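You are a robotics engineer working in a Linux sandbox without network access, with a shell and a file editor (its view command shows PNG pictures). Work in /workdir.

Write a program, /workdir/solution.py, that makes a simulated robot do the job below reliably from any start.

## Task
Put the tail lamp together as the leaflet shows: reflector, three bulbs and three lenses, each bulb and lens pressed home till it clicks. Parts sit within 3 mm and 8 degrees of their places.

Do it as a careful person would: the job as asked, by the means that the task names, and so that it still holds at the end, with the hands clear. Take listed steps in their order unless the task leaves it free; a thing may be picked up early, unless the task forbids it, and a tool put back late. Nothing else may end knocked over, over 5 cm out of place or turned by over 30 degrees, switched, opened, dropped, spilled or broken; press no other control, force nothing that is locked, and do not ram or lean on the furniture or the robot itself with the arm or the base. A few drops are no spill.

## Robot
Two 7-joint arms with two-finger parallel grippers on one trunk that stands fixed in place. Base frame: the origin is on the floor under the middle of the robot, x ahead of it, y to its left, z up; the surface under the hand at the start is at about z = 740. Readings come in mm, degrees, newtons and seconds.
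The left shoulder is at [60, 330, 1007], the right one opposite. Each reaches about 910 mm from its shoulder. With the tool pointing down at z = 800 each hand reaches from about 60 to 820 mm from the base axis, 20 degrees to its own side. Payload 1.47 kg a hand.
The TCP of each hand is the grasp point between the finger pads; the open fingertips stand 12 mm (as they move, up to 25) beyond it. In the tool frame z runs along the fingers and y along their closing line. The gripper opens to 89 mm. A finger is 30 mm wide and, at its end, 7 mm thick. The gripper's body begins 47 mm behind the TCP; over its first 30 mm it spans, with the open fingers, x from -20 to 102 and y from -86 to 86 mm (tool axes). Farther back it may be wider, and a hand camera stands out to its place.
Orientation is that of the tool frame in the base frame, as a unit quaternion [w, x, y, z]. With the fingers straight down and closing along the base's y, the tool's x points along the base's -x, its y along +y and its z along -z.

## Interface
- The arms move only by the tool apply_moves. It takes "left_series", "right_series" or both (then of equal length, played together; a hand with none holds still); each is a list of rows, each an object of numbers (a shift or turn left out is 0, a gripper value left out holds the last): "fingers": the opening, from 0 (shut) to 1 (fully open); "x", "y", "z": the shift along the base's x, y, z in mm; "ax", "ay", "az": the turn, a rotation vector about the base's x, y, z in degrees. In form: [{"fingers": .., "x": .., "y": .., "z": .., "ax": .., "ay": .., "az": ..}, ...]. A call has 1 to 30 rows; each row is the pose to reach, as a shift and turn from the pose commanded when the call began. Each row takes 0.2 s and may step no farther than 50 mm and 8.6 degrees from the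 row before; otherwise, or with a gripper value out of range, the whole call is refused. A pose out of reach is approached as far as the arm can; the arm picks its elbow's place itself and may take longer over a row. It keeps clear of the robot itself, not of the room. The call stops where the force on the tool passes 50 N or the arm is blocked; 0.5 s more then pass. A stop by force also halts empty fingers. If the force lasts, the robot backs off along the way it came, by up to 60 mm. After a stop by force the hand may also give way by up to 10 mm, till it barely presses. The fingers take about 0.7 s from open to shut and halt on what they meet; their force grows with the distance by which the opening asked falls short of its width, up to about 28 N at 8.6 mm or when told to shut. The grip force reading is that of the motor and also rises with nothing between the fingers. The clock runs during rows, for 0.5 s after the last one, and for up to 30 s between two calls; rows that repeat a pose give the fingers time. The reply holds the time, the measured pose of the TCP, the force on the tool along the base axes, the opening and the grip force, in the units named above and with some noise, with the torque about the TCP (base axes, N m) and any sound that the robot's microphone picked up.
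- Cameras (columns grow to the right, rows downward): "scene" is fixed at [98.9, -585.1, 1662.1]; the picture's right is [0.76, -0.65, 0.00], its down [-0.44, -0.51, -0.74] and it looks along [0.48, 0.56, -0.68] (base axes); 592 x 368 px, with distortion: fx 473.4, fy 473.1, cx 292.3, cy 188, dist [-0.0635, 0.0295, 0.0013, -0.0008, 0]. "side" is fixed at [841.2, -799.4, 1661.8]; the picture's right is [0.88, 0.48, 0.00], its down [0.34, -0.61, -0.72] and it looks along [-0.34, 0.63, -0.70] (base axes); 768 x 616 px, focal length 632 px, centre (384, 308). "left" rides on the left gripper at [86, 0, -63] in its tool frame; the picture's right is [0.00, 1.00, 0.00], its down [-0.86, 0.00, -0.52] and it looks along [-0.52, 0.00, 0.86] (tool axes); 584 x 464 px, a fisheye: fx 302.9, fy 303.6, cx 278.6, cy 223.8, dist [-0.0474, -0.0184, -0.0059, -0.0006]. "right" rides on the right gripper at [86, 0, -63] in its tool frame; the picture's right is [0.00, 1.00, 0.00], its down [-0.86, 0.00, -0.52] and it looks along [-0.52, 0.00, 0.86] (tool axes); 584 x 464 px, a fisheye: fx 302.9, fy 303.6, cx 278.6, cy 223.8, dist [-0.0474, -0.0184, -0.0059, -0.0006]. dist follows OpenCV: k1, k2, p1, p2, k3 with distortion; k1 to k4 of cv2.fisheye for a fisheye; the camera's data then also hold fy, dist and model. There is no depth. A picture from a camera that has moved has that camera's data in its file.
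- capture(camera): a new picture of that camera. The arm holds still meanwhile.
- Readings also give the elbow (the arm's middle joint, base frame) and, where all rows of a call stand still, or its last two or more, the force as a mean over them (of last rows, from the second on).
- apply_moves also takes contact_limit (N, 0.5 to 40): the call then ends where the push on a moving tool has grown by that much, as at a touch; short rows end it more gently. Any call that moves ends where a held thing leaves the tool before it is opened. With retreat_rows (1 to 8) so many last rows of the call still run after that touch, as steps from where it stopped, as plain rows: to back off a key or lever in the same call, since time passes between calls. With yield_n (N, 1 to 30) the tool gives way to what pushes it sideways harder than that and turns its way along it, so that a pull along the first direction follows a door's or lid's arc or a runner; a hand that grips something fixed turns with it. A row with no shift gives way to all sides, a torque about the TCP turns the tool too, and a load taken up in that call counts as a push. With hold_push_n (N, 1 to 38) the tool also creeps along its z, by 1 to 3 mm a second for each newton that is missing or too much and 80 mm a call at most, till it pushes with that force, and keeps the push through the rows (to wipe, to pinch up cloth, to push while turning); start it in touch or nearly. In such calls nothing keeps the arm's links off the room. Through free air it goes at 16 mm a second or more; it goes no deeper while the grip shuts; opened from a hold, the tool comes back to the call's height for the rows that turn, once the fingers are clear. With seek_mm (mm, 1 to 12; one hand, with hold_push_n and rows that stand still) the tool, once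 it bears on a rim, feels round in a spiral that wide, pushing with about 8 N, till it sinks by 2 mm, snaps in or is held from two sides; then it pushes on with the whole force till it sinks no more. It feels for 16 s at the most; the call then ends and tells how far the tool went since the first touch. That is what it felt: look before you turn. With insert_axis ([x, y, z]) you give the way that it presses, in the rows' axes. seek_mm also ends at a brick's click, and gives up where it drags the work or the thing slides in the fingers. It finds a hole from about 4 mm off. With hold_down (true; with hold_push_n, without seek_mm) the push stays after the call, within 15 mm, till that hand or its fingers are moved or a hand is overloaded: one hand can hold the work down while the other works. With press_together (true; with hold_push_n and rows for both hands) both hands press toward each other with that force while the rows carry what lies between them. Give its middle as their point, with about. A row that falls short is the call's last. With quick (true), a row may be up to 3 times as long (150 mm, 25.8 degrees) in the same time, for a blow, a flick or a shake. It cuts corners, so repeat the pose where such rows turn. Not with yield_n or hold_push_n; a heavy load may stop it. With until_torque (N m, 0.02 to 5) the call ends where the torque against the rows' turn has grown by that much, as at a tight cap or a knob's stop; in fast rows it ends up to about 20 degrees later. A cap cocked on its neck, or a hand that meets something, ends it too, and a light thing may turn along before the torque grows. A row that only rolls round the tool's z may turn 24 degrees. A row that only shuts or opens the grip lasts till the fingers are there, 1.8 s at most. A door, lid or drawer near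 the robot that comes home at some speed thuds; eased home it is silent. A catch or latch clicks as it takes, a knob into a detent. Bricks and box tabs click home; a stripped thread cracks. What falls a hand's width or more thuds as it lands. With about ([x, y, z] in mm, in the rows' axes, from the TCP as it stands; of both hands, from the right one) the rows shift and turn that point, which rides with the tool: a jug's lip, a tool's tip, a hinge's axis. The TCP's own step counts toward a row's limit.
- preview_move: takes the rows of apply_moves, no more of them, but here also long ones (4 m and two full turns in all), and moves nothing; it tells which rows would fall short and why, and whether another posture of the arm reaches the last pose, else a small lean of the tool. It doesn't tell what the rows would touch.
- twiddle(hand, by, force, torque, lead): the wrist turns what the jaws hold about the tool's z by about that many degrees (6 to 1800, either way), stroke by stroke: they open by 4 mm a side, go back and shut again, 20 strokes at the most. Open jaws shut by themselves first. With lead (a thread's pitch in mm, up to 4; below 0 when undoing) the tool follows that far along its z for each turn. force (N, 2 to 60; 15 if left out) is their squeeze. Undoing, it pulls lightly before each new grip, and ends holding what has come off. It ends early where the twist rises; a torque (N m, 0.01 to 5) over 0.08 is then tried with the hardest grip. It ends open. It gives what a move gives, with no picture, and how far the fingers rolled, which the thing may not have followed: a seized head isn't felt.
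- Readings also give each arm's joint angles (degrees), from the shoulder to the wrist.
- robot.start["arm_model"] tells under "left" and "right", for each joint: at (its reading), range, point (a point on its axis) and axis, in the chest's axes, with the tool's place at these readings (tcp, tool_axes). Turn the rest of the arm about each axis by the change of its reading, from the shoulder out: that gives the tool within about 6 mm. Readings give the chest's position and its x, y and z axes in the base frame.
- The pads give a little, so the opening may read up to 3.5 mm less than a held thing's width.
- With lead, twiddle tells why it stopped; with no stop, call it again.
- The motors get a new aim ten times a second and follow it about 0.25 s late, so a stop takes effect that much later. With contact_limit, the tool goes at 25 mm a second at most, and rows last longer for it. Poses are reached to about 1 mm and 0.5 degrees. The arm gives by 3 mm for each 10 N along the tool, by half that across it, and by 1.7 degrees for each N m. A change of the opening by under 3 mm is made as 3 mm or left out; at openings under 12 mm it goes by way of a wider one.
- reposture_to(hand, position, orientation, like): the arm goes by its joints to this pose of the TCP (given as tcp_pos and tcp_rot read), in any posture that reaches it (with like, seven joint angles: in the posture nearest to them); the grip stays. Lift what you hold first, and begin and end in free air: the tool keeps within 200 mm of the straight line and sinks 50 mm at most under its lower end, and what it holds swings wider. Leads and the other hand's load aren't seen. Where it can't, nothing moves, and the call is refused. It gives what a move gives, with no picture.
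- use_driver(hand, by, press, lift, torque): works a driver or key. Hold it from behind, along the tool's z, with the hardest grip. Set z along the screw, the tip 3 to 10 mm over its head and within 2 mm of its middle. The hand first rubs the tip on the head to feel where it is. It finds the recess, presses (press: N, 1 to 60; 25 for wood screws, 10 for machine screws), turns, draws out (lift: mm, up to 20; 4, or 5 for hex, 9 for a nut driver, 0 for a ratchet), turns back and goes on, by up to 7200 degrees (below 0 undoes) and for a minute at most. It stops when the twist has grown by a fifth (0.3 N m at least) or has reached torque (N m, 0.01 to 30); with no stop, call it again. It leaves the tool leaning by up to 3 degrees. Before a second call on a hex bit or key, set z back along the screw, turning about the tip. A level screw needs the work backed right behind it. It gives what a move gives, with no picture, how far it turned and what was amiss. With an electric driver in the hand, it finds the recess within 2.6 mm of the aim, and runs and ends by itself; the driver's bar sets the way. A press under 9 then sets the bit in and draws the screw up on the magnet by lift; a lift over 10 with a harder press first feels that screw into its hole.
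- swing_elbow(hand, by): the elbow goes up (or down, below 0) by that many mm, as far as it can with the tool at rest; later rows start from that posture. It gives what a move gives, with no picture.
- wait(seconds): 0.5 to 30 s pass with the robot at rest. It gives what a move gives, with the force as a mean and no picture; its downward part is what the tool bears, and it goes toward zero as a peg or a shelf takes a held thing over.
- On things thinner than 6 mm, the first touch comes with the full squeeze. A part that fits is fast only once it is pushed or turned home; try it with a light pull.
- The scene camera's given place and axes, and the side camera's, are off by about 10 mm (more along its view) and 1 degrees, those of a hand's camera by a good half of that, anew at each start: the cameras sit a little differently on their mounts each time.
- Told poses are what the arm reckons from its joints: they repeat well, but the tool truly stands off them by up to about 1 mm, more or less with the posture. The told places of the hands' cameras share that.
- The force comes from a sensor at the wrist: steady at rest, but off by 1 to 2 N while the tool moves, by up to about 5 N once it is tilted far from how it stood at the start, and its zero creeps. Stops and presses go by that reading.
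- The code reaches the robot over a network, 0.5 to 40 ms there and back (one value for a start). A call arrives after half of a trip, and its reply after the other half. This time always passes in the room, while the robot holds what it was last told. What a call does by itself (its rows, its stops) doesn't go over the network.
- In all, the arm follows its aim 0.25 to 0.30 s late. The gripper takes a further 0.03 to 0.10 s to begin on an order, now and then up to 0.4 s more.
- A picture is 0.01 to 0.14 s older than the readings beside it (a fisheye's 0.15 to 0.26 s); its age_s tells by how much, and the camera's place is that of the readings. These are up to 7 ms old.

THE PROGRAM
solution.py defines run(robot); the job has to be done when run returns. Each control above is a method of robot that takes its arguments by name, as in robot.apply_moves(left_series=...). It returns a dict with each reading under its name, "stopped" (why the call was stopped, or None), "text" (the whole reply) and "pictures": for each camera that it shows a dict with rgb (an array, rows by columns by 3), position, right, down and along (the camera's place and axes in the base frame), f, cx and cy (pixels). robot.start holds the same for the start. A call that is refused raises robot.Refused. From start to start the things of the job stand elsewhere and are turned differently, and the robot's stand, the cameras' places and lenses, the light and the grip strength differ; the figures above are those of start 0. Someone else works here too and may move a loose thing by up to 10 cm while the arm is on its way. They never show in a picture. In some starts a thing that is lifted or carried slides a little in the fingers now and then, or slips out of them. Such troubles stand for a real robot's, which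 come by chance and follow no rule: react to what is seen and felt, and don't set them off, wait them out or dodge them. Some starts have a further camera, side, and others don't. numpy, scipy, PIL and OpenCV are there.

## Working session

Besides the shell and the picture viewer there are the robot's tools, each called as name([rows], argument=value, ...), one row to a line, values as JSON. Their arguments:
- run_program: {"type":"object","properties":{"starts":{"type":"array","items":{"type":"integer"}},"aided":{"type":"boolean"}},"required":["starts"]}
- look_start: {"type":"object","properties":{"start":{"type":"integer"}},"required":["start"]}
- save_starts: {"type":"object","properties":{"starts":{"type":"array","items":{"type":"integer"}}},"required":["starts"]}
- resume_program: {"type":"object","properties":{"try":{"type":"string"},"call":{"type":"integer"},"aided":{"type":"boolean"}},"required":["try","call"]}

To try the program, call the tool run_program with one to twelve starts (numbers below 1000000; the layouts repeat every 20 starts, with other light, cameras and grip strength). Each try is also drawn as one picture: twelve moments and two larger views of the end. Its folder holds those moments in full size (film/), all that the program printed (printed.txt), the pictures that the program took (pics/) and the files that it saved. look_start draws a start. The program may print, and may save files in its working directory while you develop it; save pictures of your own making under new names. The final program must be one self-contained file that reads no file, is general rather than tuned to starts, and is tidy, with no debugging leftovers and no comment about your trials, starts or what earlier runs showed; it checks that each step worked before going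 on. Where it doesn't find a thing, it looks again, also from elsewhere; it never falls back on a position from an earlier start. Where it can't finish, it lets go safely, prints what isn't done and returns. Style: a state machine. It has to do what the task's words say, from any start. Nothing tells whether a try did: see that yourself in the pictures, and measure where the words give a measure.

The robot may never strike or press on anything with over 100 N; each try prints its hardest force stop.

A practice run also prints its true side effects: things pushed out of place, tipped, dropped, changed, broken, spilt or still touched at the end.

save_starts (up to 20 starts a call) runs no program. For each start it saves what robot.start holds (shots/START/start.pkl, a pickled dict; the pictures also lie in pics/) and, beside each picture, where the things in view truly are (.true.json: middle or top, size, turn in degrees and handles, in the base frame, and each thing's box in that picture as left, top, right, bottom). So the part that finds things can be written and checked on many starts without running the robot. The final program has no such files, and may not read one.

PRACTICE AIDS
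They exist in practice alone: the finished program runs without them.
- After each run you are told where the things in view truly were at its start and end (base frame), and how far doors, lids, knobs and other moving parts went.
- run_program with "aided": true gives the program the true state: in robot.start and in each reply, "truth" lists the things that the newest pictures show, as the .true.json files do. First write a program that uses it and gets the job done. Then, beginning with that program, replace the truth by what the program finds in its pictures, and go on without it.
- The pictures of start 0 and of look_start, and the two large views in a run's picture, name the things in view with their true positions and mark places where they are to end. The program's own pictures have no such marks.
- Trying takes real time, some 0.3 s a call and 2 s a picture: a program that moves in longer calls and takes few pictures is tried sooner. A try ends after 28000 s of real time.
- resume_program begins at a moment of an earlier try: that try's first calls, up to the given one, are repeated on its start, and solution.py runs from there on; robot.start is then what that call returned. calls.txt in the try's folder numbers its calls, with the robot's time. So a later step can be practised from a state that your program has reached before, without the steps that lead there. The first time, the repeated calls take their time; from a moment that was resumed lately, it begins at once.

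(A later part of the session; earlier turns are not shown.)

```bash
cd /workdir && cat src/c_lamp.py src/d_parts.py
```

```text
# ---------------------------------------------------------------- the lamp's base

SOCKET_Y = (-100.0, 0.0, 100.0)
SOCKET_TOP, DECK_TOP, SEAT_TOP, BOARD_TOP = 56.0, 46.0, 40.0, 18.0
BOARD_SIZE = (84.0, 270.0)


def lamp_patches():
    """Points on the base with the brightness and warmth expected there."""
    cream = np.vstack([grid([-r, r], [y - 2.5, y + 2.5], [SOCKET_TOP]) for y, r in zip(SOCKET_Y, (4, 6, 4))]
                      + [grid([-4, 4], [-6, 6], [SOCKET_TOP])])
    silver = np.vstack([ring([0, y, 44.4], 15, 8)[0] for y in SOCKET_Y[::2]])
    black = np.vstack([grid([-18, 0, 18], [-34, -24, 24, 34], [DECK_TOP]), grid([0], [-68, -58, -48, 48, 58, 68], [36])]
                      + [ring([0, y, SEAT_TOP], 25.5, 8)[0] for y in SOCKET_Y[::2]])
    wood = np.vstack([grid([-36, 36], np.linspace(-112, 112, 9), [BOARD_TOP]), grid([-24, 24], [-58, 58], [BOARD_TOP]),
                      grid([-20, 20], [-130, 130], [BOARD_TOP])])
    table = np.vstack([grid([-58, 58], np.linspace(-120, 120, 7), [0]), grid([-25, 25], [-152, 152], [0])])
    groups = ((cream, 1.0, 0.3), (silver, 0.7, 0.0), (black, -0.6, 0.0), (wood, -0.2, 1.0), (table, 0.2, 0.0))
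    return np.vstack([g[0] for g in groups]), np.vstack([np.tile(g[1:], (len(g[0]), 1)) for g in groups])


def lamp_edges():
    """Edges of the base: points, tangents, the channel that shows them, its sign and least slope."""
    tops = [ring([0, y, SOCKET_TOP], r, 24) for y, r in zip(SOCKET_Y, (7.9, 10.9, 7.9))]
    slots = [rectangle([0, y, SOCKET_TOP], (3.8, length), (count, 1), 0.6)
             for y, length, count in zip(SOCKET_Y, (10, 16.5, 10), (4, 7, 4))]
    discs = [ring([0, y, 44.4], 21.4, 16) for y in SOCKET_Y[::2]]
    board = [rectangle([0, 0, BOARD_TOP], BOARD_SIZE, (14, 4), 0.9)]
    groups = ((tops, 0, 1, 0.06), (slots, 0, -1, 0.08), (discs, 0, 1, 0.06), (board, 1, 1, 0.025))
    return [(*map(np.vstack, zip(*shapes)), *rest) for shapes, *rest in groups]


LAMP_PATCHES, LAMP_EDGES = lamp_patches(), lamp_edges()


def lamp_blocks(bench):
    """The table and the base as obstacles."""
    shapes = [(0, 0, (3000, 3000), 0), (0, BOARD_TOP, np.divide(BOARD_SIZE, 2), 0), (0, DECK_TOP, (24, 40), 0),
              (0, SEAT_TOP, (7, 100), 0), (0, SOCKET_TOP - 0.5, (0, 0), 11)]
    shapes += [(y, top, (0, 0), radius) for y in SOCKET_Y[::2] for top, radius in ((DECK_TOP, 28), (SOCKET_TOP - 0.5, 8))]
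    return [Block(from_bench(bench, np.array([[0, y, 0]]))[0], bench[2] + top, half, radius, bench[3])
            for y, top, half, radius in shapes]


def work_bounds(bench):
    """What lies beyond the place of work isn't looked at, so the hands don't work there."""
    shapes = [(300, side * y, top, (550, 300)) for side in (1, -1) for y, top in ((730, 110), (790, 600))]
    return [Block(from_bench(bench, np.array([[x, y, 0]]))[0], bench[2] + top, half, 0, bench[3])
            for x, y, top, half in shapes + [(650, 0, 600, (300, 900))]]


def lamp_likeness(view, benches, exposed=True):
    """How well the picture correlates with the lamp's base at each of these bench poses."""
    points, expected = LAMP_PATCHES
    pixels = view.project(from_bench(benches, points))
    image = cv2.GaussianBlur(np.dstack([view.brightness(), view.warmth()]), (0, 0), 0.8)
    plain = view.open * cv2.erode((image[..., 1] < 0.36).astype(np.uint8), np.ones((3, 3), np.uint8))
    weight = (sample(plain, pixels, cv2.INTER_NEAREST) * exposed)[..., None].astype(np.float32)
    count = weight.sum(1, keepdims=True) + 1e-6
    a, b = (weight * (v - (weight * v).sum(1, keepdims=True) / count) for v in (sample(image, pixels), expected))
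    correlation = (a * b).sum(1) / np.sqrt(((a * a).sum(1) + 0.02) * ((b * b).sum(1) + 0.5))
    return correlation.mean(1) * np.minimum(1, count[:, 0, 0] / (0.55 * len(points)))


def align_lamp(view, bench, reach):
    """The best bench pose within reach of the given one, and its likeness."""
    exposed = in_sight(view.eye, from_bench(bench, LAMP_PATCHES[0]) + UP, lamp_blocks(bench))
    for step, count in ((3.0, round(reach / 3)), (1.0, 3), (0.4, 2)):
        shifts = np.arange(-count, count + 1) * step
        poses = bench + grid(shifts, shifts, [0], np.arange(-2, 3) * step * 0.7)
        likeness = lamp_likeness(view, poses, exposed)
        bench = poses[likeness.argmax()]
    return bench, likeness.max()


def spot_lamp(view):
    """Search a whole picture for the base, starting from bright spots that may be sockets."""
    cell = 3.0
    offsets = np.arange(-540, 540, cell)
    points = grid(offsets, offsets, [0]).reshape(len(offsets), -1, 3) + [*view.eye[:2], TABLE_Z + SOCKET_TOP]
    plan = sample(view.brightness(), view.project(points))
    contrast = cv2.GaussianBlur(plan, (0, 0), 4 / cell) - cv2.GaussianBlur(plan, (0, 0), 16 / cell)
    spots = points[tuple(peaks(contrast * view.sees(points), 7, 70).T)]
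    headings = np.arange(0, 180, 3.0)
    poses = np.array([[*(spot - y * level(h + 90))[:2], TABLE_Z, h]
                      for spot in spots for y in SOCKET_Y for h in headings]).reshape(-1, 4)
    if not len(poses):
        return None, 0.0
    best = poses[np.argsort(-lamp_likeness(view, poses))[:8]]
    bench, likeness = max((align_lamp(view, pose, 15) for pose in best), key=lambda found: found[1])
    bench[3] = bearing(bench) + wrap(bench[3] - bearing(bench), 180)
    return bench, likeness


def calibrate(views, bench, mount):
    """Fit the bench pose and the camera's mount (changed in place) to pictures of the base.

    Returns the bench pose and the share of the sockets' edges that lie where the fit puts them.
    """
    anchors = np.vstack([grid([0], SOCKET_Y, [SOCKET_TOP]), grid([-35, 35], [-100, 100], [BOARD_TOP])])
    aligned = [(view, *align_lamp(view, bench, 24)) for view in views]
    marks = [(view, view.project(from_bench(pose, anchors))) for view, pose, likeness in aligned if likeness > 0.55]
    if len(marks) < 3:
        return bench, 0.0

    def solve(misses, scale, bench):
        def residuals(x):
            mount[:] = x[4:]
            return np.concatenate([*misses(x[:4]), scale * x[4:] / [5, 5, 5, 1, 1, 1], [scale * (x[2] - TABLE_Z) / 2]])
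        x = least_squares(residuals, np.r_[bench, mount], loss="cauchy", f_scale=scale, x_scale=1.0).x
        mount[:] = x[4:]
        return x[:4]

    bench = solve(lambda b: [(v.project(from_bench(b, anchors)) - seen).ravel() for v, seen in marks], 2.0, bench)
    for reach in (4.0, 2.5, 1.5):
        found, hits = [], []
        for view, _ in marks:
            view.open = view.unhidden()
            channels, rows = (view.brightness(), view.warmth()), []
            for index, (points, tangents, channel, sign, least) in enumerate(LAMP_EDGES):
                world = from_bench(bench, points)
                pixels = view.project(world)
                normals = unit(view.project(from_bench(bench, points + 0.1 * tangents)) - pixels)[:, ::-1] * [-1, 1]
                offset, slope = find_edges(channels[channel], pixels, normals, reach, sign)
                seen = view.sees(world)
                rows.append(np.c_[points, pixels + offset[:, None] * normals, normals][seen & (slope > least)])
                if index < 2:
                    hits.extend(((slope > least) & (np.abs(offset) < 1))[seen])
            found.append((view, np.vstack(rows)))
        bench = solve(lambda b: [((v.project(from_bench(b, r[:, :3])) - r[:, 3:5]) * r[:, 5:]).sum(1)
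                                 for v, r in found], 0.4, bench)
    return bench, np.mean(hits)


# ---------------------------------------------------------------- the loose things

@dataclass(eq=False)
class Kind:
    """A sort of thing: a rectangle of these half sizes, grown by a radius that changes with height."""
    name: str
    profile: tuple          # (height, radius) from the foot up
    stain: object           # the View method in whose image it stands out
    depth: float            # by about how much
    half: tuple = (0.0, 0.0)
    grip: float = 0.0       # height of the pads' lowest corner above the foot
    entry: float = 0.0      # height of the foot where it comes to its guide on the lamp
    home: float = 0.0       # height of the foot when it is home
    push: float = 0.0       # the hardest push that it is given; none if it only rests in its place
    blade: float = 0.0      # length of a bulb's blade

    def __post_init__(self):
        self.height, self.radius = np.max(self.profile, 0)
        self.waist = [height for height, radius in self.profile if radius == self.radius]
        self.width = 2 * (self.half[1] + self.radius)
        self.boxy = self.half[0] > 0
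        self.sure = 0.4 if self.width > 45 else 0.56
        self.keyed = self.boxy or self.blade > 0
        outlines = [rectangle([0, 0, height], 2 * np.add(self.half, radius), (5, 7), 1)[0] if self.boxy
                    else ring([0, 0, height], radius, 32)[0] for height, radius in self.profile]
        self.surface = np.vstack(outlines)


REFLECTOR = Kind("reflector", ((0, 13), (8, 18.5), (16, 22)), View.brightness, 0.3, grip=5, entry=56, home=46)
STOP_BULB = Kind("stop bulb", ((9, 7.8), (12.5, 9.6), (16, 10), (28.5, 10), (31.2, 9.5), (33.5, 8.1), (35.4, 5.9), (37, 1.5)),
                 View.white, 0.4, grip=17, entry=56, home=47, push=24, blade=15)
INDICATOR_BULB = Kind("indicator bulb", ((9, 5.6), (12.3, 7.1), (16, 7.4), (25, 7.4), (27, 7), (28.7, 5.9), (30, 4.3), (31, 1.2)),
                      View.amber, 0.3, grip=12, entry=56, home=47, push=24, blade=9)
TAIL_LENS = Kind("tail lens", ((0, 0), (50, 0)), View.red, 0.45, (43, 27), grip=18, entry=44.5, home=40, push=36)
INDICATOR_LENS = Kind("indicator lens", ((0, 25), (42, 25), (48, 19), (50, 3)),
                      View.amber, 0.6, grip=18, entry=45.5, home=40, push=32)
HOLDER = Kind("bulb holder", ((0, 0), (16, 0)), View.wood, 0.2, (85, 25))
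LEAFLET_HALF_WIDTH = 210.0


@dataclass(eq=False)
class Part:
    """A thing of a kind: the middle of its underside and its axes, x along a box or a blade."""
    kind: Kind
    foot: np.ndarray
    axes: np.ndarray

    @property
    def yaw(self):
        return bearing(self.axes[:, 0])

    def place(self, points):
        return points @ self.axes.T + self.foot

    def surface(self):
        return self.place(np.vstack([self.kind.surface, np.zeros(3)]))

    def block(self):
        return Block(self.foot, self.foot[2] + self.kind.height, self.kind.half, self.kind.radius, self.yaw)

    def seen_from(self, position, axes):
        return Part(self.kind, (self.foot - position) @ axes, axes.T @ self.axes)

    def carried_by(self, position, axes):
        return Part(self.kind, axes @ self.foot + position, axes @ self.axes)

    def shifted(self, motion):
        """Moved by a shift and by a turn about its middle."""
        axes = Rotation.from_rotvec(motion[3:], degrees=True).as_matrix() @ self.axes
        return Part(self.kind, self.foot + motion[:3] + (self.axes - axes)[:, 2] * self.kind.height / 2, axes)


def outline(view, part, count):
    """Points all round a part's outline in a picture, their pixels and the outward normals there."""
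    surface = part.place(part.kind.surface)
    pixels = view.project(surface)
    hull = cv2.convexHull(pixels.astype(np.float32), returnPoints=False)[:, 0]
    hull = np.append(hull, hull[0])
    run = np.r_[0, np.cumsum(np.linalg.norm(np.diff(pixels[hull], axis=0), axis=1))]
    steps = (np.arange(count) + np.array([[0.3], [0.5], [0.7]])) * run[-1] / count
    before, points, after = np.stack([np.interp(steps, run, axis) for axis in surface[hull].T], -1)
    normals = unit(view.project(after) - view.project(before))[:, ::-1] * [1, -1]
    return points, view.project(points), normals


ON_TABLE = np.diag([20.0, 20, 0, 0, 0, 20])[[0, 1, 5]]


def edges_round(view, part, obstacles, reach, shaded):
    """The edges near a part's outline: its points, pixels and normals, their offsets, which are in view, which are found."""
    kind = part.kind
    points, pixels, normals = outline(view, part, 64)
    if kind is REFLECTOR or shaded and kind is STOP_BULB:
        offset, slope = find_edges(view.brightness(), pixels, normals, reach, 0)
    else:
        offset, slope = find_edges(kind.stain(view), pixels, normals, reach, 1)
    nearer, change = find_edges(view.colours, pixels + offset[:, None] * normals, normals, 1.5, 0)
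    seen = view.sees(points) & in_sight(view.eye, points + 0.5 * UP, obstacles)
    return points, pixels, normals, offset + nearer * (change > 0), seen, seen & (slope > min(0.03, kind.depth / 10))


def fit_outline(views, part, obstacles, motions=ON_TABLE, reaches=(7, 4, 2.5, 2), shaded=False):
    """Move a part by these motions (rows, scaled to what is likely) till it fits the pictures' edges.

    Returns the part and the share of its visible outline that lies on an edge.
    """
    total, share = np.zeros(len(motions)), 0.0
    for reach in reaches:
        slopes, misses, hits = [np.zeros((0, len(motions)))], [[]], [[]]
        for view in views:
            points, pixels, normals, offset, seen, found = edges_round(view, part, obstacles, reach, shaded)
            own = (points - part.foot) @ part.axes
            moved = [dot(view.project(part.shifted(0.01 * m).place(own)) - pixels, normals) * 100 for m in motions]
            slopes.append(np.transpose(moved)[found])
            misses.append(offset[found])
            hits.append((found & (np.abs(offset) < 1.5))[seen])
        slopes, misses, hits = map(np.concatenate, (slopes, misses, hits))
        share = hits.sum() / max(len(hits), 16)
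        step, scale = np.zeros(len(motions)), reach / 2
        for _ in range(6):
            weights = 0.5 / (1 + ((misses - slopes @ step) / scale) ** 2)
            step = np.linalg.solve(slopes.T * weights @ slopes + np.eye(len(step)), slopes.T * weights @ misses - total)
            scale = max(0.6 * scale, 0.5)
        total += step
        part = part.shifted(step @ motions)
    return part, share


def fit_slide(view, part):
    """A held part fitted to a picture after it may have slid down in the fingers, and how well it fits."""
    sinking = np.array([[0, 0, 6.0, 0, 0, 0]])
    fits = [fit_outline([view], part.shifted(-slide * sinking[0] / 6), [], sinking, (5, 3, 2), True) for slide in range(0, 16, 3)]
    return max(fits, key=lambda fit: fit[1] - 0.01 * abs(fit[0].foot[2] - part.foot[2]))


def fullness(views, part):
    """How strongly a part's inside has the colour of its kind; about 1 if it is there."""
    values = []
    for view in views:
        points, pixels, normals = outline(view, part, 32)
        inner = pixels.mean(0) + (pixels - pixels.mean(0)) * np.array([0.3, 0.7])[:, None, None]
        image, seen = part.kind.stain(view), sample(view.open, inner, cv2.INTER_NEAREST) > 0
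        if seen.any():
            around = np.percentile(sample(image, pixels + 4 * normals), 30)
            values.append(np.percentile(sample(image, inner)[seen], 65) - around)
    return np.median(values) / part.kind.depth if values else 0.0


CELL = 2.0
PLAN_X, PLAN_Y = np.arange(-220, 320, CELL), np.arange(-440, 440, CELL)


def plan_points(bench, height):
    return from_bench(bench, np.stack(np.broadcast_arrays(PLAN_X[:, None], PLAN_Y, height), -1))


def plan_image(views, points, stain):
    """The pictures laid on a level plane and merged; those from nearer count more."""
    total, weights = np.zeros((2, *points.shape[:2]), np.float32)
    for view in views:
        pixels = view.project(points)
        weight = sample(view.open, pixels, cv2.INTER_NEAREST) * (200 / np.linalg.norm(points - view.eye, axis=-1)) ** 4
        total += weight * sample(stain(view), pixels)
        weights += weight
    return total / (weights + 0.02)


def matches(plan, half, radius, yaws, hollow=False):
    """How much a shape, or only its rim, stands out of a plan: the best score and its yaw in each cell."""
    span = np.arange(-1, 1.001, 1 / np.ceil((np.hypot(*half) + radius + 12) / CELL))
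    offsets = grid(span, span).reshape(len(span), -1, 2) * CELL * (len(span) // 2)
    scores = []
    for yaw in yaws:
        outside = Block(np.zeros(3), 1e3, half, radius, yaw).distance(np.dstack([offsets, 0 * offsets[..., 0]]))
        inner = (outside < 0.5) & (outside > (-2.5 if hollow else -1e3))
        outer = (outside > 3) & (outside < 11)
        scores.append(cv2.filter2D(plan, -1, (inner / inner.sum() - outer / outer.sum()).astype(np.float32)))
    return np.max(scores, 0), np.asarray(yaws)[np.argmax(scores, 0)]


def find_leaflet(views, bench):
    """The leaflet that leans behind the lamp, from the line where its paper meets the table."""
    points = plan_points(bench, 0.0)
    steps = [np.gradient(cv2.GaussianBlur(plan_image(views, points, stain), (0, 0), 1), axis=0) / size
             for stain, size in ((View.brightness, 0.05), (View.warmth, 0.008))]
    edge = np.clip(np.minimum(*steps), 0, 1) * (PLAN_X > 70)[:, None]
    score, yaws = matches(edge, (1.5, LEAFLET_HALF_WIDTH), 0, np.arange(-36, 37, 1.0))
    best = np.unravel_index(score.argmax(), score.shape)
    DEBUG.append(score[best])
    return [Slope(points[best], bench[3] + yaws[best], LEAFLET_HALF_WIDTH + 10)] if score[best] > 0.25 else []


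def best_views(views, part, obstacles, count):
    middle = part.place(np.array([[0, 0, part.kind.height / 2]]))
    views = [view for view in views if view.sees(middle)[0] and in_sight(view.eye, middle, obstacles)[0]]
    return sorted(views, key=lambda view: np.linalg.norm(view.eye - middle))[:count]


def confirm(views, part, obstacles, reaches=(7, 4, 2.5, 2)):
    """A standing part fitted to the pictures, with a mark of how sure it is that it stands there."""
    views = best_views(views, part, obstacles, 6)
    part, share = fit_outline(views, part, obstacles, ON_TABLE[:2 + part.kind.boxy], reaches)
    return part, share * (1 if part.kind is REFLECTOR else np.clip(fullness(views, part) / 0.6, 0, 1))


def find_parts(views, bench, kind, count, obstacles):
    """Up to so many things of a kind that stand on the free table."""
    hollow = kind is REFLECTOR
    stain = View.glint if hollow else lambda view: np.clip(kind.stain(view), 0, 1.5 * kind.depth)
    plan = np.min([plan_image(views, plan_points(bench, height), stain) for height in kind.waist], 0)
    points = plan_points(bench, 0.0)
    room = distance_to(obstacles[1:], points + 8 * UP)
    size = int((kind.width + 16) / CELL) | 1
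    plan = cv2.morphologyEx(plan, cv2.MORPH_TOPHAT, np.ones((size, size), np.uint8)) * (room > 0)
    score, yaws = matches(plan, kind.half, kind.radius, np.arange(0, 180, 7.5 if kind.boxy else 180), hollow)
    found = []
    for cell in map(tuple, peaks(score * (room > min(kind.width / 2 - 4, 7)), 9, count + 3)):
        guess = Part(kind, points[cell], frame(bench[3] + yaws[cell]))
        found.append(confirm(views, guess, obstacles))
    DEBUG.append(found)
    parts = []
    for part, mark in sorted(found, key=lambda entry: -entry[1]):
        taken = obstacles[1:] + [other.block() for other in parts]
        if mark > kind.sure and distance_to(taken, part.foot + 8 * UP) > min(kind.width / 2 - 3, 7):
            parts.append(part)
    return parts[:count]
DEBUG=[]
```

```bash
cd /workdir && cat src/e_blade.py src/f_hand.py src/g_plan.py
```

```text
# ---------------------------------------------------------------- a bulb's blade

BLADE_THICKNESS, WIRE_PLACE, WIRE_WIDTH = 3.0, 0.28, 0.6
BLADE_YAWS = np.arange(0, 180, 1.0)
BLUR, GRAIN = 0.75, 0.15


def blade_faces(eye, rays, bulb):
    """Which of these rays meet the blade's broad face, its narrow face, and a wire."""
    half = np.array([bulb.kind.blade / 2, BLADE_THICKNESS / 2, 6])
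    eye, rays = (eye - bulb.foot) @ bulb.axes - [0, 0, 6], rays @ bulb.axes + 1e-9
    near, far = (-np.sign(rays) * half - eye) / rays, (np.sign(rays) * half - eye) / rays
    hit = near.max(-1) < far.min(-1)
    broad = hit & (near.argmax(-1) == 1)
    along = eye[0] + near[..., 1] * rays[..., 0]
    wire = broad & (np.abs(np.abs(along) - WIRE_PLACE * bulb.kind.blade) < WIRE_WIDTH / 2)
    return np.dstack([broad, hit & ~broad, wire]).astype(np.float32)


def blade_evidence(view, bulb):
    """For each yaw of the blade, how much of the picture under the glass its faces explain."""
    toward = view.eye - bulb.foot
    aside = level(bearing(toward) + 90)
    upward = unit(np.cross(toward, aside))
    reach = bulb.kind.blade / 2 + 3.5
    u, w = np.meshgrid(np.arange(-reach, reach, GRAIN), np.arange(-reach * unit(toward)[2] - 1, 9, GRAIN))
    plane = bulb.foot + u[..., None] * aside + w[..., None] * upward
    glass = np.zeros(view.open.shape, np.uint8)
    cv2.fillConvexPoly(glass, outline(view, bulb, 48)[1].round().astype(np.int32), 1)
    free = sample(view.open * (1 - cv2.dilate(glass, np.ones((7, 7), np.uint8))), view.project(plane), cv2.INTER_NEAREST) > 0
    free[1::2] = free[:, 1::2] = False
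    if free.sum() < 300:
        return 0 * BLADE_YAWS
    shifts = grid(*[np.arange(-1, 1.01, 0.25)] * 2) @ [aside, upward]
    seen = sample(view.brightness(), view.project(plane[free][:, None] + shifts), cv2.INTER_CUBIC)
    u, w = u[free] / reach, w[free] / reach
    ground = np.linalg.qr(np.transpose([u ** i * w ** j for i in range(5) for j in range(5 - i)]))[0]
    seen -= ground @ (ground.T @ seen)
    blur = BLUR * np.linalg.norm(toward) / view.focal[0] / GRAIN
    shares = []
    for yaw in BLADE_YAWS:
        faces = cv2.GaussianBlur(blade_faces(view.eye, plane - view.eye, Part(bulb.kind, bulb.foot, frame(yaw))), (0, 0), blur)[free]
        faces = np.c_[faces, faces[:, :2] * w[:, None]]
        faces -= ground @ (ground.T @ faces)
        overlap = faces.T @ seen
        explained = (overlap * np.linalg.solve(faces.T @ faces + 0.1 * np.eye(5), overlap)).sum(0)
        shares.append(np.max(explained / (seen ** 2).sum(0)))
    return -np.log(1 - np.array(shares))
# ---------------------------------------------------------------- the arms

UPPER_ARM, FOREARM = 297.7, 351.2


class Trouble(Exception):
    """A step did not go as planned."""


class Hand:
    """One arm: its readings, what it can reach, and how it moves."""

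    def __init__(self, robot, side):
        self.robot, self.side = robot, side
        self.sign = 1 if side == "left" else -1
        start = robot.start
        shoulder = start["arm_model"][side]["point"][0]
        self.shoulder = np.array(start["chest position"]) + shoulder @ np.array(start["chest axes"])
        self.mount = np.zeros(6)
        self.bench = None
        self.load = None
        self.parked = False
        self.picture = start["pictures"][side]
        twist = 180 + self.sign * start[side + "_joint angles"][6]
        self.pose = np.array([0, 0, 0, twist + bearing(start[side + "_tcp_pos"] - self.shoulder), 0])
        self.read(start)
        self.aim, self.aim_axes = self.pose, self.axes

    def read(self, reply):
        value = lambda name: np.array(reply[f"{self.side}_{name}"], float)
        self.position, self.force, self.opening = value("tcp_pos"), value("force"), float(value("width"))
        self.moment, self.joints = value("moment"), value("joint angles")
        self.axes = Rotation.from_quat(np.roll(value("tcp_rot"), -1)).as_matrix()
        yaw = self.pose[3] + wrap(bearing(self.axes[:, 1]) - 90 - self.pose[3])
        self.pose = np.array([*self.position, yaw, np.degrees(np.arctan2(-self.axes[2, 0], -self.axes[2, 2]))])
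        self.stopped, self.heard = reply.get("stopped"), str(reply.get("heard") or "")

    def view(self):
        """A picture, taken once the arm has come to rest."""
        self.read(self.robot.wait(seconds=0.5))
        self.picture = self.robot.capture(camera=self.side)["pictures"][self.side]
        return View(self.picture, self.position, self.axes, self.opening, self.mount, self.bench)

    def posture(self, poses):
        """With the elbow straight up: the wrist's distance, its forward bend, the tool's twist, the joints."""
        tool = tool_axes(poses)
        along = tool[..., 2]
        forearm = flange = poses[..., :3] - 247 * along - self.shoulder
        outward = 0
        for _ in range(7):
            outward = unit(0.5 * outward + unit(forearm - along * dot(forearm, along)[..., None]))
            wrist = flange - 76 * outward
            stretch = np.linalg.norm(wrist, axis=-1)
            slope, heading = np.degrees(np.arcsin(wrist[..., 2] / stretch)), bearing(wrist)
            rise = slope - triangle_angle(stretch, FOREARM, UPPER_ARM) - 12.75
            forearm_axes = frame(heading, rise)
            forearm = forearm_axes[..., 0]
        lean = 79.85 - slope - triangle_angle(stretch, UPPER_ARM, FOREARM)
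        ahead, aside, above = (dot(along, forearm_axes[..., k]) for k in range(3))
        twist = np.degrees(np.arctan2(-dot(outward, tool[..., 1]), -dot(outward, tool[..., 0])))
        twist = poses[..., 3] - heading + wrap(twist - poses[..., 3] + heading)
        joints = np.stack([-self.sign * heading, lean, 0 * lean, 90 - rise - lean,
                           -self.sign * np.degrees(np.arctan2(aside, -above)), np.degrees(np.arccos(ahead)),
                           self.sign * (twist - 180)], -1)
        return stretch, np.degrees(np.arcsin(-above)), twist, joints

    def forward(self, joints):
        """The tool's positions and axes at these rows of joint angles."""
        model = self.robot.start["arm_model"][self.side]
        positions, axes = np.array(model["tcp"]), np.array(model["tool_axes"]).T
        for k in range(6, -1, -1):
            turn = Rotation.from_rotvec(np.outer(joints[:, k] - model["at"][k], model["axis"][k]), degrees=True)
            positions, axes = turn.apply(positions - model["point"][k]) + model["point"][k], turn.as_matrix() @ axes
        return positions - model["point"][0] + self.shoulder, axes

    def ease(self, poses):
        """How far these poses are from the arm's limits, in mm or half degrees; below 0 is beyond them."""
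        stretch, bend, twist, _ = self.posture(poses)
        return np.minimum.reduce([638 - stretch, stretch - 240, 2 * (bend - 12), 2 * (166 - np.abs(twist - 180))])

    def unwound(self, poses):
        """The same poses, with the yaws counted so that the last joint stays in its range."""
        poses = poses.copy()
        poses[..., 3] -= 360 * np.floor(self.posture(poses)[2] / 360)
        return poses

    def raised(self, pose, lift):
        """The way straight up from a pose; it bends toward the shoulder where the arm is too short."""
        poses = np.vstack([pose, line(pose, pose + [0, 0, lift, 0, 0], 20.0)])
        for _ in range(4):
            excess = np.maximum(self.posture(poses)[0] - 638, 0)
            poses[1:, :3] -= excess[1:, None] * level(bearing(pose[:3] - self.shoulder))
        return poses

    def shape(self):
        points = hand_shape(self.opening)
        return points if self.load is None else np.vstack([points, self.load.surface()])

    def held(self):
        return self.load.carried_by(self.position, self.axes)

    def pose_for(self, goal):
        """The pose that stands the held part at a goal, turned the nearer way round."""
        upright = self.load.axes[:, 2]
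        pose = np.r_[0, 0, 0, self.aim[3], np.degrees(np.arctan2(-upright[0], -upright[2]))]
        if self.load.kind.keyed:
            pose[3] += wrap(goal.yaw - self.load.carried_by(0, tool_axes(pose)).yaw, 180)
        pose[:3] = goal.foot - tool_axes(pose) @ self.load.foot
        return pose

    def take_in(self, reply, aim, may_touch=False):
        """Note the reply to a move and the pose from which the next rows will count."""
        self.parked = False
        self.pose = aim
        self.read(reply)
        self.aim, self.aim_axes = (self.pose, self.axes) if self.stopped else (aim, tool_axes(aim))
        if self.load is not None and self.opening < 0.6 * self.load.kind.width:
            name, self.load = self.load.kind.name, None
            raise Trouble(f"the {name} slipped out of the fingers")
        if self.stopped and not may_touch:
            raise Trouble(f"the {self.side} hand was stopped on its way")

    def follow(self, path, **options):
        """Go through these poses, one a row, and come to rest at the last."""
        path = np.vstack([path, path[-1]])
        for piece in np.array_split(path, -(-len(path) // 30)):
            turns = Rotation.from_matrix(tool_axes(piece) @ self.aim_axes.T).as_rotvec(degrees=True)
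            rows = [dict(zip(("x", "y", "z", "ax", "ay", "az"), row))
                    for row in np.c_[piece[:, :3] - self.aim[:3], turns].tolist()]
            self.take_in(self.robot.apply_moves(**{self.side + "_series": rows}, **options), piece[-1], bool(options))
            if self.stopped:
                return

    def move(self, goal, step=15.0):
        """A straight move through free air, made up once for the play in the joints."""
        self.follow(line(self.aim, goal, step))
        miss = goal[:3] - self.position
        if np.linalg.norm(miss) > 8:
            raise Trouble(f"the {self.side} hand doesn't get there")
        if np.linalg.norm(miss[:2]) > 1:
            self.nudge(0.7 * miss)

    def sink(self, depth, limit, step):
        """Go straight down, slowly, till the hand touches something; returns whether it did."""
        self.follow(line(self.aim, self.aim - [0, 0, depth, 0, 0], step), contact_limit=limit)
        return bool(self.stopped)

    def nudge(self, shift, twist=0.0):
        """A small step of the aim, also in touch; the twist is about the upright through the held part."""
        arm = self.position - self.held().foot if twist else np.zeros(3)
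        self.follow(np.tile(self.aim + [*(shift + frame(twist) @ arm - arm), twist, 0], (2, 1)))

    def rise(self, lift):
        self.follow(self.raised(self.pose, lift)[1:])

    def relax(self):
        """Stop pushing: aim at where the hand is."""
        self.follow(line(self.aim, self.pose, 8.0))

    def swing_to(self, goal):
        """Go by the joints to a pose in free air, with the elbow straight up."""
        orientation = np.roll(Rotation.from_matrix(tool_axes(goal)).as_quat(), 1)
        self.take_in(self.robot.reposture_to(hand=self.side, position=goal[:3].tolist(), orientation=orientation.tolist(),
                                             like=self.posture(goal)[3].tolist()), goal)

    def travel(self, goal, obstacles):
        """Up, across and down to a pose, no higher than the obstacles ask for."""
        shape, routes = self.shape(), []
        for height in min(self.pose[2], goal[2]) + np.arange(0, 300, 20):
            up, down = (self.raised(pose, max(0, height - pose[2])) for pose in (self.pose, goal))
            first = self.joints + self.posture(up[-1])[3] - self.posture(self.pose)[3]
            positions, axes = self.forward(np.linspace(first, self.posture(down[-1])[3], 25))
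            clearance = distance_to(obstacles, shape @ np.swapaxes(axes, 1, 2) + positions[:, None]).min()
            routes.append((min(clearance, 25), up, down[::-1]))
            if clearance > 25:
                break
        clearance, up, down = max(routes, key=lambda route: route[0])
        if clearance < 5:
            raise Trouble(f"the {self.side} hand has no free way")
        if up[-1, 2] > up[0, 2] + 1:
            self.follow(up[1:])
        self.swing_to(down[0])
        if down[0, 2] > goal[2] + 1:
            self.follow(down[1:])

    def open_to(self, width):
        rows = [{"fingers": float(np.clip(width / FULL_OPENING, 0, 1))}]
        self.read(self.robot.apply_moves(**{self.side + "_series": rows}))

    def viewpoints(self, target, spots, obstacles, elevations, distances, margin):
        """The poses, clear of the obstacles, from which the camera sees these spots round a target.

        Each comes with its bearing, elevation, distance and the tool's yaw off that bearing.
        """
        sights = grid(np.arange(0, 360, 12), elevations, distances, (-24, 0, 24), np.arange(-40, 41, 10))
        eyes = target - sights[:, 2:3] * frame(sights[:, 0], -sights[:, 1])[..., 0]
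        poses = np.c_[eyes, sights[:, 0] + sights[:, 3], sights[:, 4]]
        poses[:, :3] -= tool_axes(poses) @ CAMERA_AT
        poses = self.unwound(poses)
        own = View(self.picture, np.zeros(3), np.eye(3), FULL_OPENING, self.mount)
        good = (self.ease(poses) > 4) & own.sees((spots - poses[:, None, :3]) @ tool_axes(poses)).all(1)
        good[good] = in_sight(eyes[good, None], spots, obstacles).all(1)
        good[good] = distance_to(obstacles, from_tool(poses[good], hand_shape(FULL_OPENING))).min(1) > margin
        return poses[good], sights[good, :4]


def line(start, goal, step):
    """The poses after start up to goal, at most this many mm and 7 degrees apart."""
    change = goal - start
    count = int(np.ceil(max(np.linalg.norm(change[:3]) / step, np.linalg.norm(change[3:]) / 7, 1)))
    return start + np.arange(1, count + 1)[:, None] / count * change
# ---------------------------------------------------------------- choosing a grasp

FINGER_ROOM = 12.0
HOVER = 30.0
PITCHES = np.arange(-40, 41, 5.0)


@dataclass
class Grasp:
    hand: Hand
    pick: np.ndarray
    place: np.ndarray
    merit: float


def grasp_poses(part, yaws, pitches):
    """The tool poses that put the pads on a standing part, as low as its place on the lamp allows."""
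    kind = part.kind
    across = np.clip(pitches / 3, -9, 9)
    height = kind.grip + np.abs(np.sin(np.radians(pitches))) * (PAD_HALF_WIDTH - np.abs(across))
    poses = np.c_[part.foot + np.outer(height, UP), yaws, pitches]
    axes = tool_axes(poses)
    poses[:, :3] -= across[:, None] * axes[..., 0] + tip_reach(kind.width) * axes[..., 2]
    return poses


def grasp_merits(hand, poses, part, support, others):
    """Room and ease of these poses round a part; minus infinity where one won't do."""
    ease = np.minimum(hand.ease(poses), hand.ease(poses + [0, 0, HOVER, 0, 0]))
    merits = np.full(len(poses), -np.inf)
    pads, body = (from_tool(poses[ease > 0], piece) for piece in hand_pieces(part.kind.width + FINGER_ROOM))
    room = np.minimum(distance_to(others, pads).min(1), distance_to(support + others + [part.block()], body).min(1) - 2)
    fits = (room > 1.5) & (distance_to(support, pads).min(1) > 1)
    merits[ease > 0] = np.where(fits, 1.5 * np.minimum(room, 8) + 0.3 * np.minimum(ease[ease > 0], 24), -np.inf)
    return merits


def plan_grasp(hands, part, goal, support, others, keyed):
    """The best way for one of the hands to take a part and set it down at a goal, or None.

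    The support is what the pads may come near: the table, the lamp and what is fitted on it.
    """
    yaws = part.yaw + np.arange(0, 360, 180 if part.kind.boxy else 7.5)
    turns = grid(yaws, PITCHES)
    best = None
    for hand in hands:
        picks = hand.unwound(grasp_poses(part, *turns.T))
        places = hand.unwound(grasp_poses(goal, turns[:, 0] + goal.yaw - part.yaw, turns[:, 1]))
        at_pick, at_place = (grasp_merits(hand, poses, thing, support, others).reshape(len(yaws), -1)
                             for poses, thing in ((picks, part), (places, goal)))
        merits = np.minimum(at_pick[:, None], at_place) + 0.2 * (at_pick[:, None] + at_place)
        merits -= 0.15 * np.abs(PITCHES) + 0.002 * PITCHES ** 2
        shape = len(yaws), len(PITCHES), 5
        picks, places = picks.reshape(shape), places.reshape(shape)
        merits -= 0.004 * np.abs(picks[:, None, :, 3] - places[..., 3])
        if keyed:
            merits[np.abs(wrap(yaws[:, None] - yaws, 180)) > 1] = -np.inf
        i, j, k = np.unravel_index(merits.argmax(), merits.shape)
        if merits[i, j, k] > (best.merit if best else -np.inf):
            best = Grasp(hand, picks[i, k], places[j, k], merits[i, j, k])
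    return best
```

```bash
cd /workdir && cat src/h_job.py
```

```text
# ---------------------------------------------------------------- the job

STEPS = ((REFLECTOR, 0), (STOP_BULB, 0), (INDICATOR_BULB, 100), (INDICATOR_BULB, -100),
         (TAIL_LENS, 0), (INDICATOR_LENS, 100), (INDICATOR_LENS, -100))
OFFSETS = ((0, 0), (1.5, 0), (-1.5, 0), (0, 1.5), (0, -1.5), (3, 0), (-3, 0), (0, 0), (0, 3), (0, -3),
           (2, 2), (-2, 2), (-2, -2), (2, -2))


class Assembly:
    """The state machine: each state is a method that returns the next state."""

    def __init__(self, robot):
        self.robot = robot
        self.hands = [Hand(robot, side) for side in ("left", "right")]
        self.workers = []
        self.hand = self.bench = self.fixtures = None
        self.steps = list(STEPS)
        self.parts, self.fitted, self.views = [], [], []
        self.step = self.part = self.goal = self.grasp = None
        self.troubles = 0

    def run(self):
        state = self.find_lamp
        for _ in range(110):
            if state is None:
                break
            try:
                state = state()
            except (Trouble, self.robot.Refused) as trouble:
                print(f"{state.__name__}: {trouble}")
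                self.troubles += 1
                state = self.recover if self.troubles < 5 else None

    # ---- what is known

    def support(self):
        return lamp_blocks(self.bench) + [part.block() for part in self.fitted]

    def surroundings(self, without=None):
        if self.fixtures is None:
            sheet = Slope(from_bench(self.bench, np.array([[120, 0, 0]]))[0], self.bench[3], 600)
            return [sheet, Block(self.bench[:3], self.bench[2] + SOCKET_TOP - 1, (600, 600))]
        return self.fixtures + [part.block() for part in self.parts if part is not without]

    def obstacles(self, without=None):
        return self.support() + self.surroundings(without)

    def home(self, step, bench):
        kind, y = step
        return Part(kind, from_bench(bench, np.array([[0, y, kind.home]]))[0], frame(bench[3] + 90))

    def plan(self, part, step, keyed):
        others = self.surroundings(part) + work_bounds(self.bench)
        return plan_grasp(self.workers, part, self.home(step, self.bench), self.support(), others, keyed)

    def gap(self):
        """How far the held part still is above its goal."""
        return self.hand.held().foot[2] - self.goal.foot[2]

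    # ---- moves that several states share

    def park(self, hand):
        """Draw a hand back above the table, out of the other's way."""
        if hand.parked:
            return
        away = bearing(self.bench[:3] - hand.shoulder) + (12 if hand.sign > 0 else -35)
        twist = 35 if hand.posture(hand.pose)[2] < 180 else 325
        goal = np.r_[(hand.shoulder + 390 * level(away))[:2], self.bench[2] + 210, away + twist, 0]
        hand.travel(goal, self.obstacles())
        hand.parked = True

    def use(self, hand):
        for other in self.workers:
            if other is not hand:
                self.park(other)
        self.hand = hand

    def nearest_hand(self, point):
        return min(self.workers, key=lambda hand: np.linalg.norm(point - hand.shoulder))

    def look_like(self, target, spots, wish, margin=30):
        """A picture from as near as may be to a wished bearing, elevation, distance, yaw and pitch."""
        hand, obstacles = self.hand, self.obstacles()
        poses, sights = hand.viewpoints(target, spots, obstacles + work_bounds(self.bench),
                                        (45, 55, 65, 75, 85), (wish[2], wish[2] + 40), margin)
        if not len(poses):
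            raise Trouble("there is no place to look from")
        off = np.c_[sights, poses[:, 4]] - wish
        off[:, 0] = wrap(off[:, 0] - bearing(target - hand.shoulder))
        hand.travel(poses[np.argmin(off ** 2 @ [0.3, 1, 0.2, 0.3, 1])], obstacles)
        return hand.view()

    def look_round(self, target, spots, wishes):
        order = 1 if self.hand.posture(self.hand.pose)[2] < 180 else -1
        return [self.look_like(target, spots, wish) for wish in wishes[::order]]

    def lean(self, force, zero):
        """Push down step by step, giving way sideways, up to a force or a click; returns whether it clicked."""
        hand = self.hand
        inward = -level(bearing(hand.position - hand.shoulder))
        for _ in range(20):
            felt = hand.force - zero
            if felt[2] > force - 1:
                break
            depth = np.clip(0.7 * (force - felt[2]), 1, 2.5)
            hand.nudge(0.25 * felt * [1, 1, 0] + depth * (0.2 * inward * (felt[2] > 1) - UP))
            if "snap" in hand.heard:
                return True
        return False

    # ---- the states

    def find_lamp(self):
        """Tilt the hand cameras toward the table till one of them shows the lamp's base."""
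        wrists = [np.r_[hand.position[:2], min(hand.position[2], TABLE_Z + 240), hand.pose[3]] for hand in self.hands]
        for turn, pitch in ((0, 15), (50, 15), (-50, 15), (0, 30), (180, -10)):
            for hand, (*place, yaw) in zip(self.hands, wrists):
                place = place + 247 * np.sin(np.radians(pitch)) * level(yaw + turn)
                goals = hand.unwound(np.array([[*place, yaw + turn + more, pitch] for more in (0, 15, -15, 30, -30)]))
                hand.swing_to(goals[np.argmax(hand.ease(goals) > 0)])
                self.bench, likeness = spot_lamp(hand.view())
                if likeness > 0.7:
                    distance = lambda hand: np.linalg.norm(self.bench[:2] - hand.shoulder[:2])
                    self.workers = sorted((hand for hand in self.hands if distance(hand) < 860), key=distance)[::-1]
                    return self.calibrate_hands
        return None

    def calibrate_hands(self):
        """Each hand looks at the base from all round, to learn where the base is and how its camera sits."""
        wishes = [(24, 55, 250, 0, 20), (60, 55, 220, 24, 0), (130, 75, 220, -24, -10), (180, 85, 220, 0, -30),
                  (230, 75, 220, 24, -10), (300, 55, 220, -24, 0)]
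        for hand in self.workers:
            self.use(hand)
            sockets = from_bench(self.bench, grid([0], SOCKET_Y, [SOCKET_TOP]))
            views = self.look_round(sockets[1], sockets, wishes)
            hand.bench, share = calibrate(views, self.bench, hand.mount)
            self.bench = hand.bench
            for view in views:
                view.bench = self.bench
            self.views += views
        return self.survey

    def survey(self):
        """Look over the table on both sides of the lamp and find what stands there."""
        for y in (250, -250) if self.views else (250, 0, -250):
            target = from_bench(self.bench, np.array([[-10, y, 0]]))[0]
            self.use(self.nearest_hand(target))
            self.views += self.look_round(target, target + grid([-70, 70], [-70, 70], [SOCKET_TOP + 40 * (y == 0)]),
                                          [(280, 65, 260, 0, 0), (180, 85, 280, 0, -20), (40, 65, 260, 0, 10)])
        views, self.views, self.parts = self.views, [], []
        self.fixtures = find_leaflet(views, self.bench)
        for kind in (TAIL_LENS, INDICATOR_LENS, HOLDER, REFLECTOR, STOP_BULB, INDICATOR_BULB):
            count = sum(step[0] is kind for step in self.steps) + (kind is HOLDER)
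            if count:
                self.parts += find_parts(views, self.bench, kind, count, self.obstacles())
        return self.choose

    def choose(self):
        """Pick the next part, and for one of a pair the place that leaves the other within reach too."""
        if not self.steps:
            return self.finish
        kind = self.steps[0][0]
        parts = [part for part in self.parts if part.kind is kind]
        steps = [step for step in self.steps if step[0] is kind]
        if not parts:
            raise Trouble(f"the {kind.name} isn't found")
        merit = lambda grasp: grasp.merit if grasp else -100
        pairings = [[(merit(self.plan(part, step, kind.boxy)), part, step) for part, step in zip(parts, order)]
                    for order in itertools.permutations(steps)]
        pairing = max(pairings, key=lambda pairs: sum(pair[0] for pair in pairs))
        _, self.part, self.step = max(pairing, key=lambda pair: pair[0])
        return self.inspect if kind.blade else self.approach

    def inspect(self):
        """Look under a bulb's glass from several sides, to see how its blade is turned."""
        bulb = self.part
        hand = self.nearest_hand(bulb.foot)
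        self.use(hand)
        bulb.foot[2] = hand.bench[2]
        spots = ring(bulb.foot + 1.5 * UP, bulb.kind.blade / 2 + 2, 4)[0]
        poses, sights = hand.viewpoints(bulb.foot + 4 * UP, spots, self.obstacles(bulb) + work_bounds(self.bench),
                                        (14, 20, 27, 34), (110, 140, 175, 220), 10)
        costs = sights[:, 1] / 10 + sights[:, 2] / 50 + np.abs(sights[:, 3]) / 100 + np.abs(poses[:, 4]) / 100
        costs[bulb.block().distance(from_tool(poses, hand_shape(FULL_OPENING))).min(1) < 15] = np.inf
        chosen = []
        while len(chosen) < 4 and np.isfinite(costs).any():
            chosen.append(costs.argmin())
            apart = sights[:, 0] - sights[chosen[-1], 0]
            costs += 3 * np.exp(-(wrap(apart, 180) / 30) ** 2)
            costs[np.abs(wrap(apart)) < 20] = np.inf
        if not chosen:
            raise Trouble(f"the blade of the {bulb.kind.name} can't be seen")
        views = []
        for pose in sorted(poses[chosen], key=lambda pose: abs(pose[3] - hand.pose[3])):
            hand.travel(pose, self.obstacles())
            views.append(hand.view())
            seen, share = fit_outline(views[-1:], bulb, self.obstacles(bulb), ON_TABLE[:2] / 10, shaded=True)
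            NOTE('low', seen.foot - bulb.foot, share)
            if share < 0.3:
                raise Trouble(f"the {bulb.kind.name} is no longer where it stood")
        bulb.foot = fit_outline(views, bulb, self.obstacles(bulb), ON_TABLE[:2], shaded=True)[0].foot
        evidence = sum(blade_evidence(view, bulb) for view in views)
        bulb.axes = frame(BLADE_YAWS[evidence.argmax()])
        NOTE('blade', bulb.yaw, evidence.max(), TRUE_YAW(bulb))
        return self.approach

    def approach(self):
        """Come above the part and see that it still stands there."""
        part = self.part
        self.grasp = self.plan(part, self.step, part.kind.keyed)
        if self.grasp is None:
            raise Trouble(f"no hand can bring the {part.kind.name} to its place")
        hand = self.grasp.hand
        self.use(hand)
        self.goal = self.home(self.step, hand.bench)
        hand.travel(hand.raised(self.grasp.pick, 80)[-1], self.obstacles())
        self.sight_part()
        return self.reach

    def sight_part(self):
        """Fit the part to a new picture and let the grasp follow it."""
        part, pick = self.part, self.grasp.pick
        guess = Part(part.kind, np.r_[part.foot[:2], self.hand.bench[2]], part.axes)
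        motions = ON_TABLE[:2 + part.kind.boxy] / 10
        seen, share = fit_outline([self.hand.view()], guess, self.obstacles(part), motions, shaded=True)
        NOTE('sight', part.kind.name, seen.foot - part.foot, wrap(seen.yaw - part.yaw), share)
        if share < 0.35:
            raise Trouble(f"the {part.kind.name} is no longer where it stood")
        pick[:4] = *(seen.foot + seen.axes @ part.axes.T @ (pick[:3] - part.foot)), pick[3] + wrap(seen.yaw - part.yaw)
        part.foot, part.axes = seen.foot, seen.axes

    def reach(self):
        """Lower the open fingers round the part and centre them on it."""
        hand, pick, kind = self.hand, self.grasp.pick, self.part.kind
        hand.open_to(kind.width + FINGER_ROOM)
        above = kind.height - kind.grip + 8
        hand.follow(hand.raised(pick, 80)[-2:1:-1])
        hand.move(pick + [0, 0, above, 0, 0])
        self.sight_part()
        hand.follow(line(hand.aim, pick, 4), contact_limit=3)
        if hand.stopped:
            raise Trouble(f"the fingers met something at the {kind.name}")
        self.sight_part()
        if abs((pick[:3] - hand.position) @ hand.axes[:, 1]) > 0.7:
            hand.nudge(0.7 * (pick[:3] - hand.position))
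        return self.grip

    def grip(self):
        hand, part = self.hand, self.part
        hand.open_to(0)
        if abs(hand.opening - part.kind.width) > 3:
            hand.open_to(part.kind.width + FINGER_ROOM)
            raise Trouble(f"the fingers didn't close on the {part.kind.name}")
        yaw = part.yaw + wrap(hand.pose[3] - part.yaw, 180) * part.kind.boxy
        hand.load = Part(part.kind, part.foot, frame(yaw)).seen_from(hand.position, hand.axes)
        hand.load.foot[1] = 0
        self.parts.remove(part)
        hand.view()
        return self.carry

    def carry(self):
        """Bring the part above its place, clear of what it has to pass over, and see how it sits in the fingers."""
        hand, goal = self.hand, self.goal
        top = max(block.top for block in self.support() if block.distance(goal.foot - 40 * UP) < 0)
        lift = top + 14 - goal.foot[2]
        hand.travel(hand.raised(self.grasp.place, lift)[-1], self.obstacles())
        hand.move(hand.raised(hand.pose_for(goal), lift)[-1])
        seen, share = fit_slide(hand.view(), hand.held())
        NOTE('slide', seen.foot - hand.held().foot, share)
        if share > 0.35 and seen.foot[2] < hand.held().foot[2] - 2:
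            hand.load = seen.seen_from(hand.position, hand.axes)
        return self.seat

    def touch_down(self, offset, twist):
        """Lower the held part at an offset from its goal till it touches; returns the gap that is left."""
        hand, goal = self.hand, self.goal
        place = hand.pose_for(Part(goal.kind, goal.foot + frame(self.bench[3]) @ [*offset, 0], frame(goal.yaw + twist)))
        hand.move(place + [0, 0, max(self.gap(), self.highest + 2.5), 0, 0])
        self.zero = hand.force
        if self.gap() < self.highest + 8 or not hand.sink(self.gap() - self.highest - 4, 3, 4):
            hand.sink(self.gap() + 3, 2.5, 1.5)
        NOTE('touch', offset, twist, self.gap(), hand.held().foot - goal.foot)
        return self.gap()

    def seat(self):
        """Lower the part into its guide; where it catches, feel round for the way in."""
        hand, kind = self.hand, self.goal.kind
        depth = self.highest = kind.entry - kind.home
        inside = lambda: self.gap() < self.highest - 0.5 * depth
        for offset in OFFSETS:
            self.touch_down(offset, 0)
            if not inside():
                self.lean(5, self.zero)
                NOTE('leaned', self.gap())
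            self.highest = max(self.highest, self.gap())
            for twist in [1.5] * 3 + [-1.5] * 6 if kind.blade and (offset == (0, 0) or self.gap() < self.highest - 0.6) else []:
                if not inside():
                    hand.nudge(np.zeros(3), twist)
                    NOTE('twist', twist, self.gap())
            if inside():
                return self.press
            hand.relax()
            hand.rise(self.highest + 2.5 - self.gap())
        raise Trouble(f"the {kind.name} doesn't go in")

    def press(self):
        """Push the part home till it clicks; the reflector only has to lie on its seat."""
        hand, kind = self.hand, self.part.kind
        clicked = self.lean(kind.push or 4, self.zero)
        NOTE('pressed', kind.name, clicked, hand.force - self.zero, self.gap(), hand.held().foot - self.goal.foot)
        hand.relax()
        if kind.push and not clicked:
            raise Trouble(f"the {kind.name} didn't click")
        return self.release

    def release(self):
        hand = self.hand
        hand.load = None
        hand.open_to(self.part.kind.width + FINGER_ROOM)
        hand.rise(70)
        hand.open_to(FULL_OPENING)
        self.fitted.append(self.goal)
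        self.steps.remove(self.step)
        return self.check

    def check(self):
        seen, mark = confirm([self.hand.view()], self.goal, lamp_blocks(self.bench)[:2])
        NOTE('check', seen.foot - self.goal.foot, mark)
        return self.choose

    def recover(self):
        hand = self.hand
        if hand.load is not None:
            return None
        hand.rise(max(self.bench[2] + 130 - hand.position[2], 10))
        hand.open_to(FULL_OPENING)
        return self.survey

    def finish(self):
        for hand in self.workers:
            self.park(hand)
        return None


def run(robot):
    Assembly(robot).run()
```

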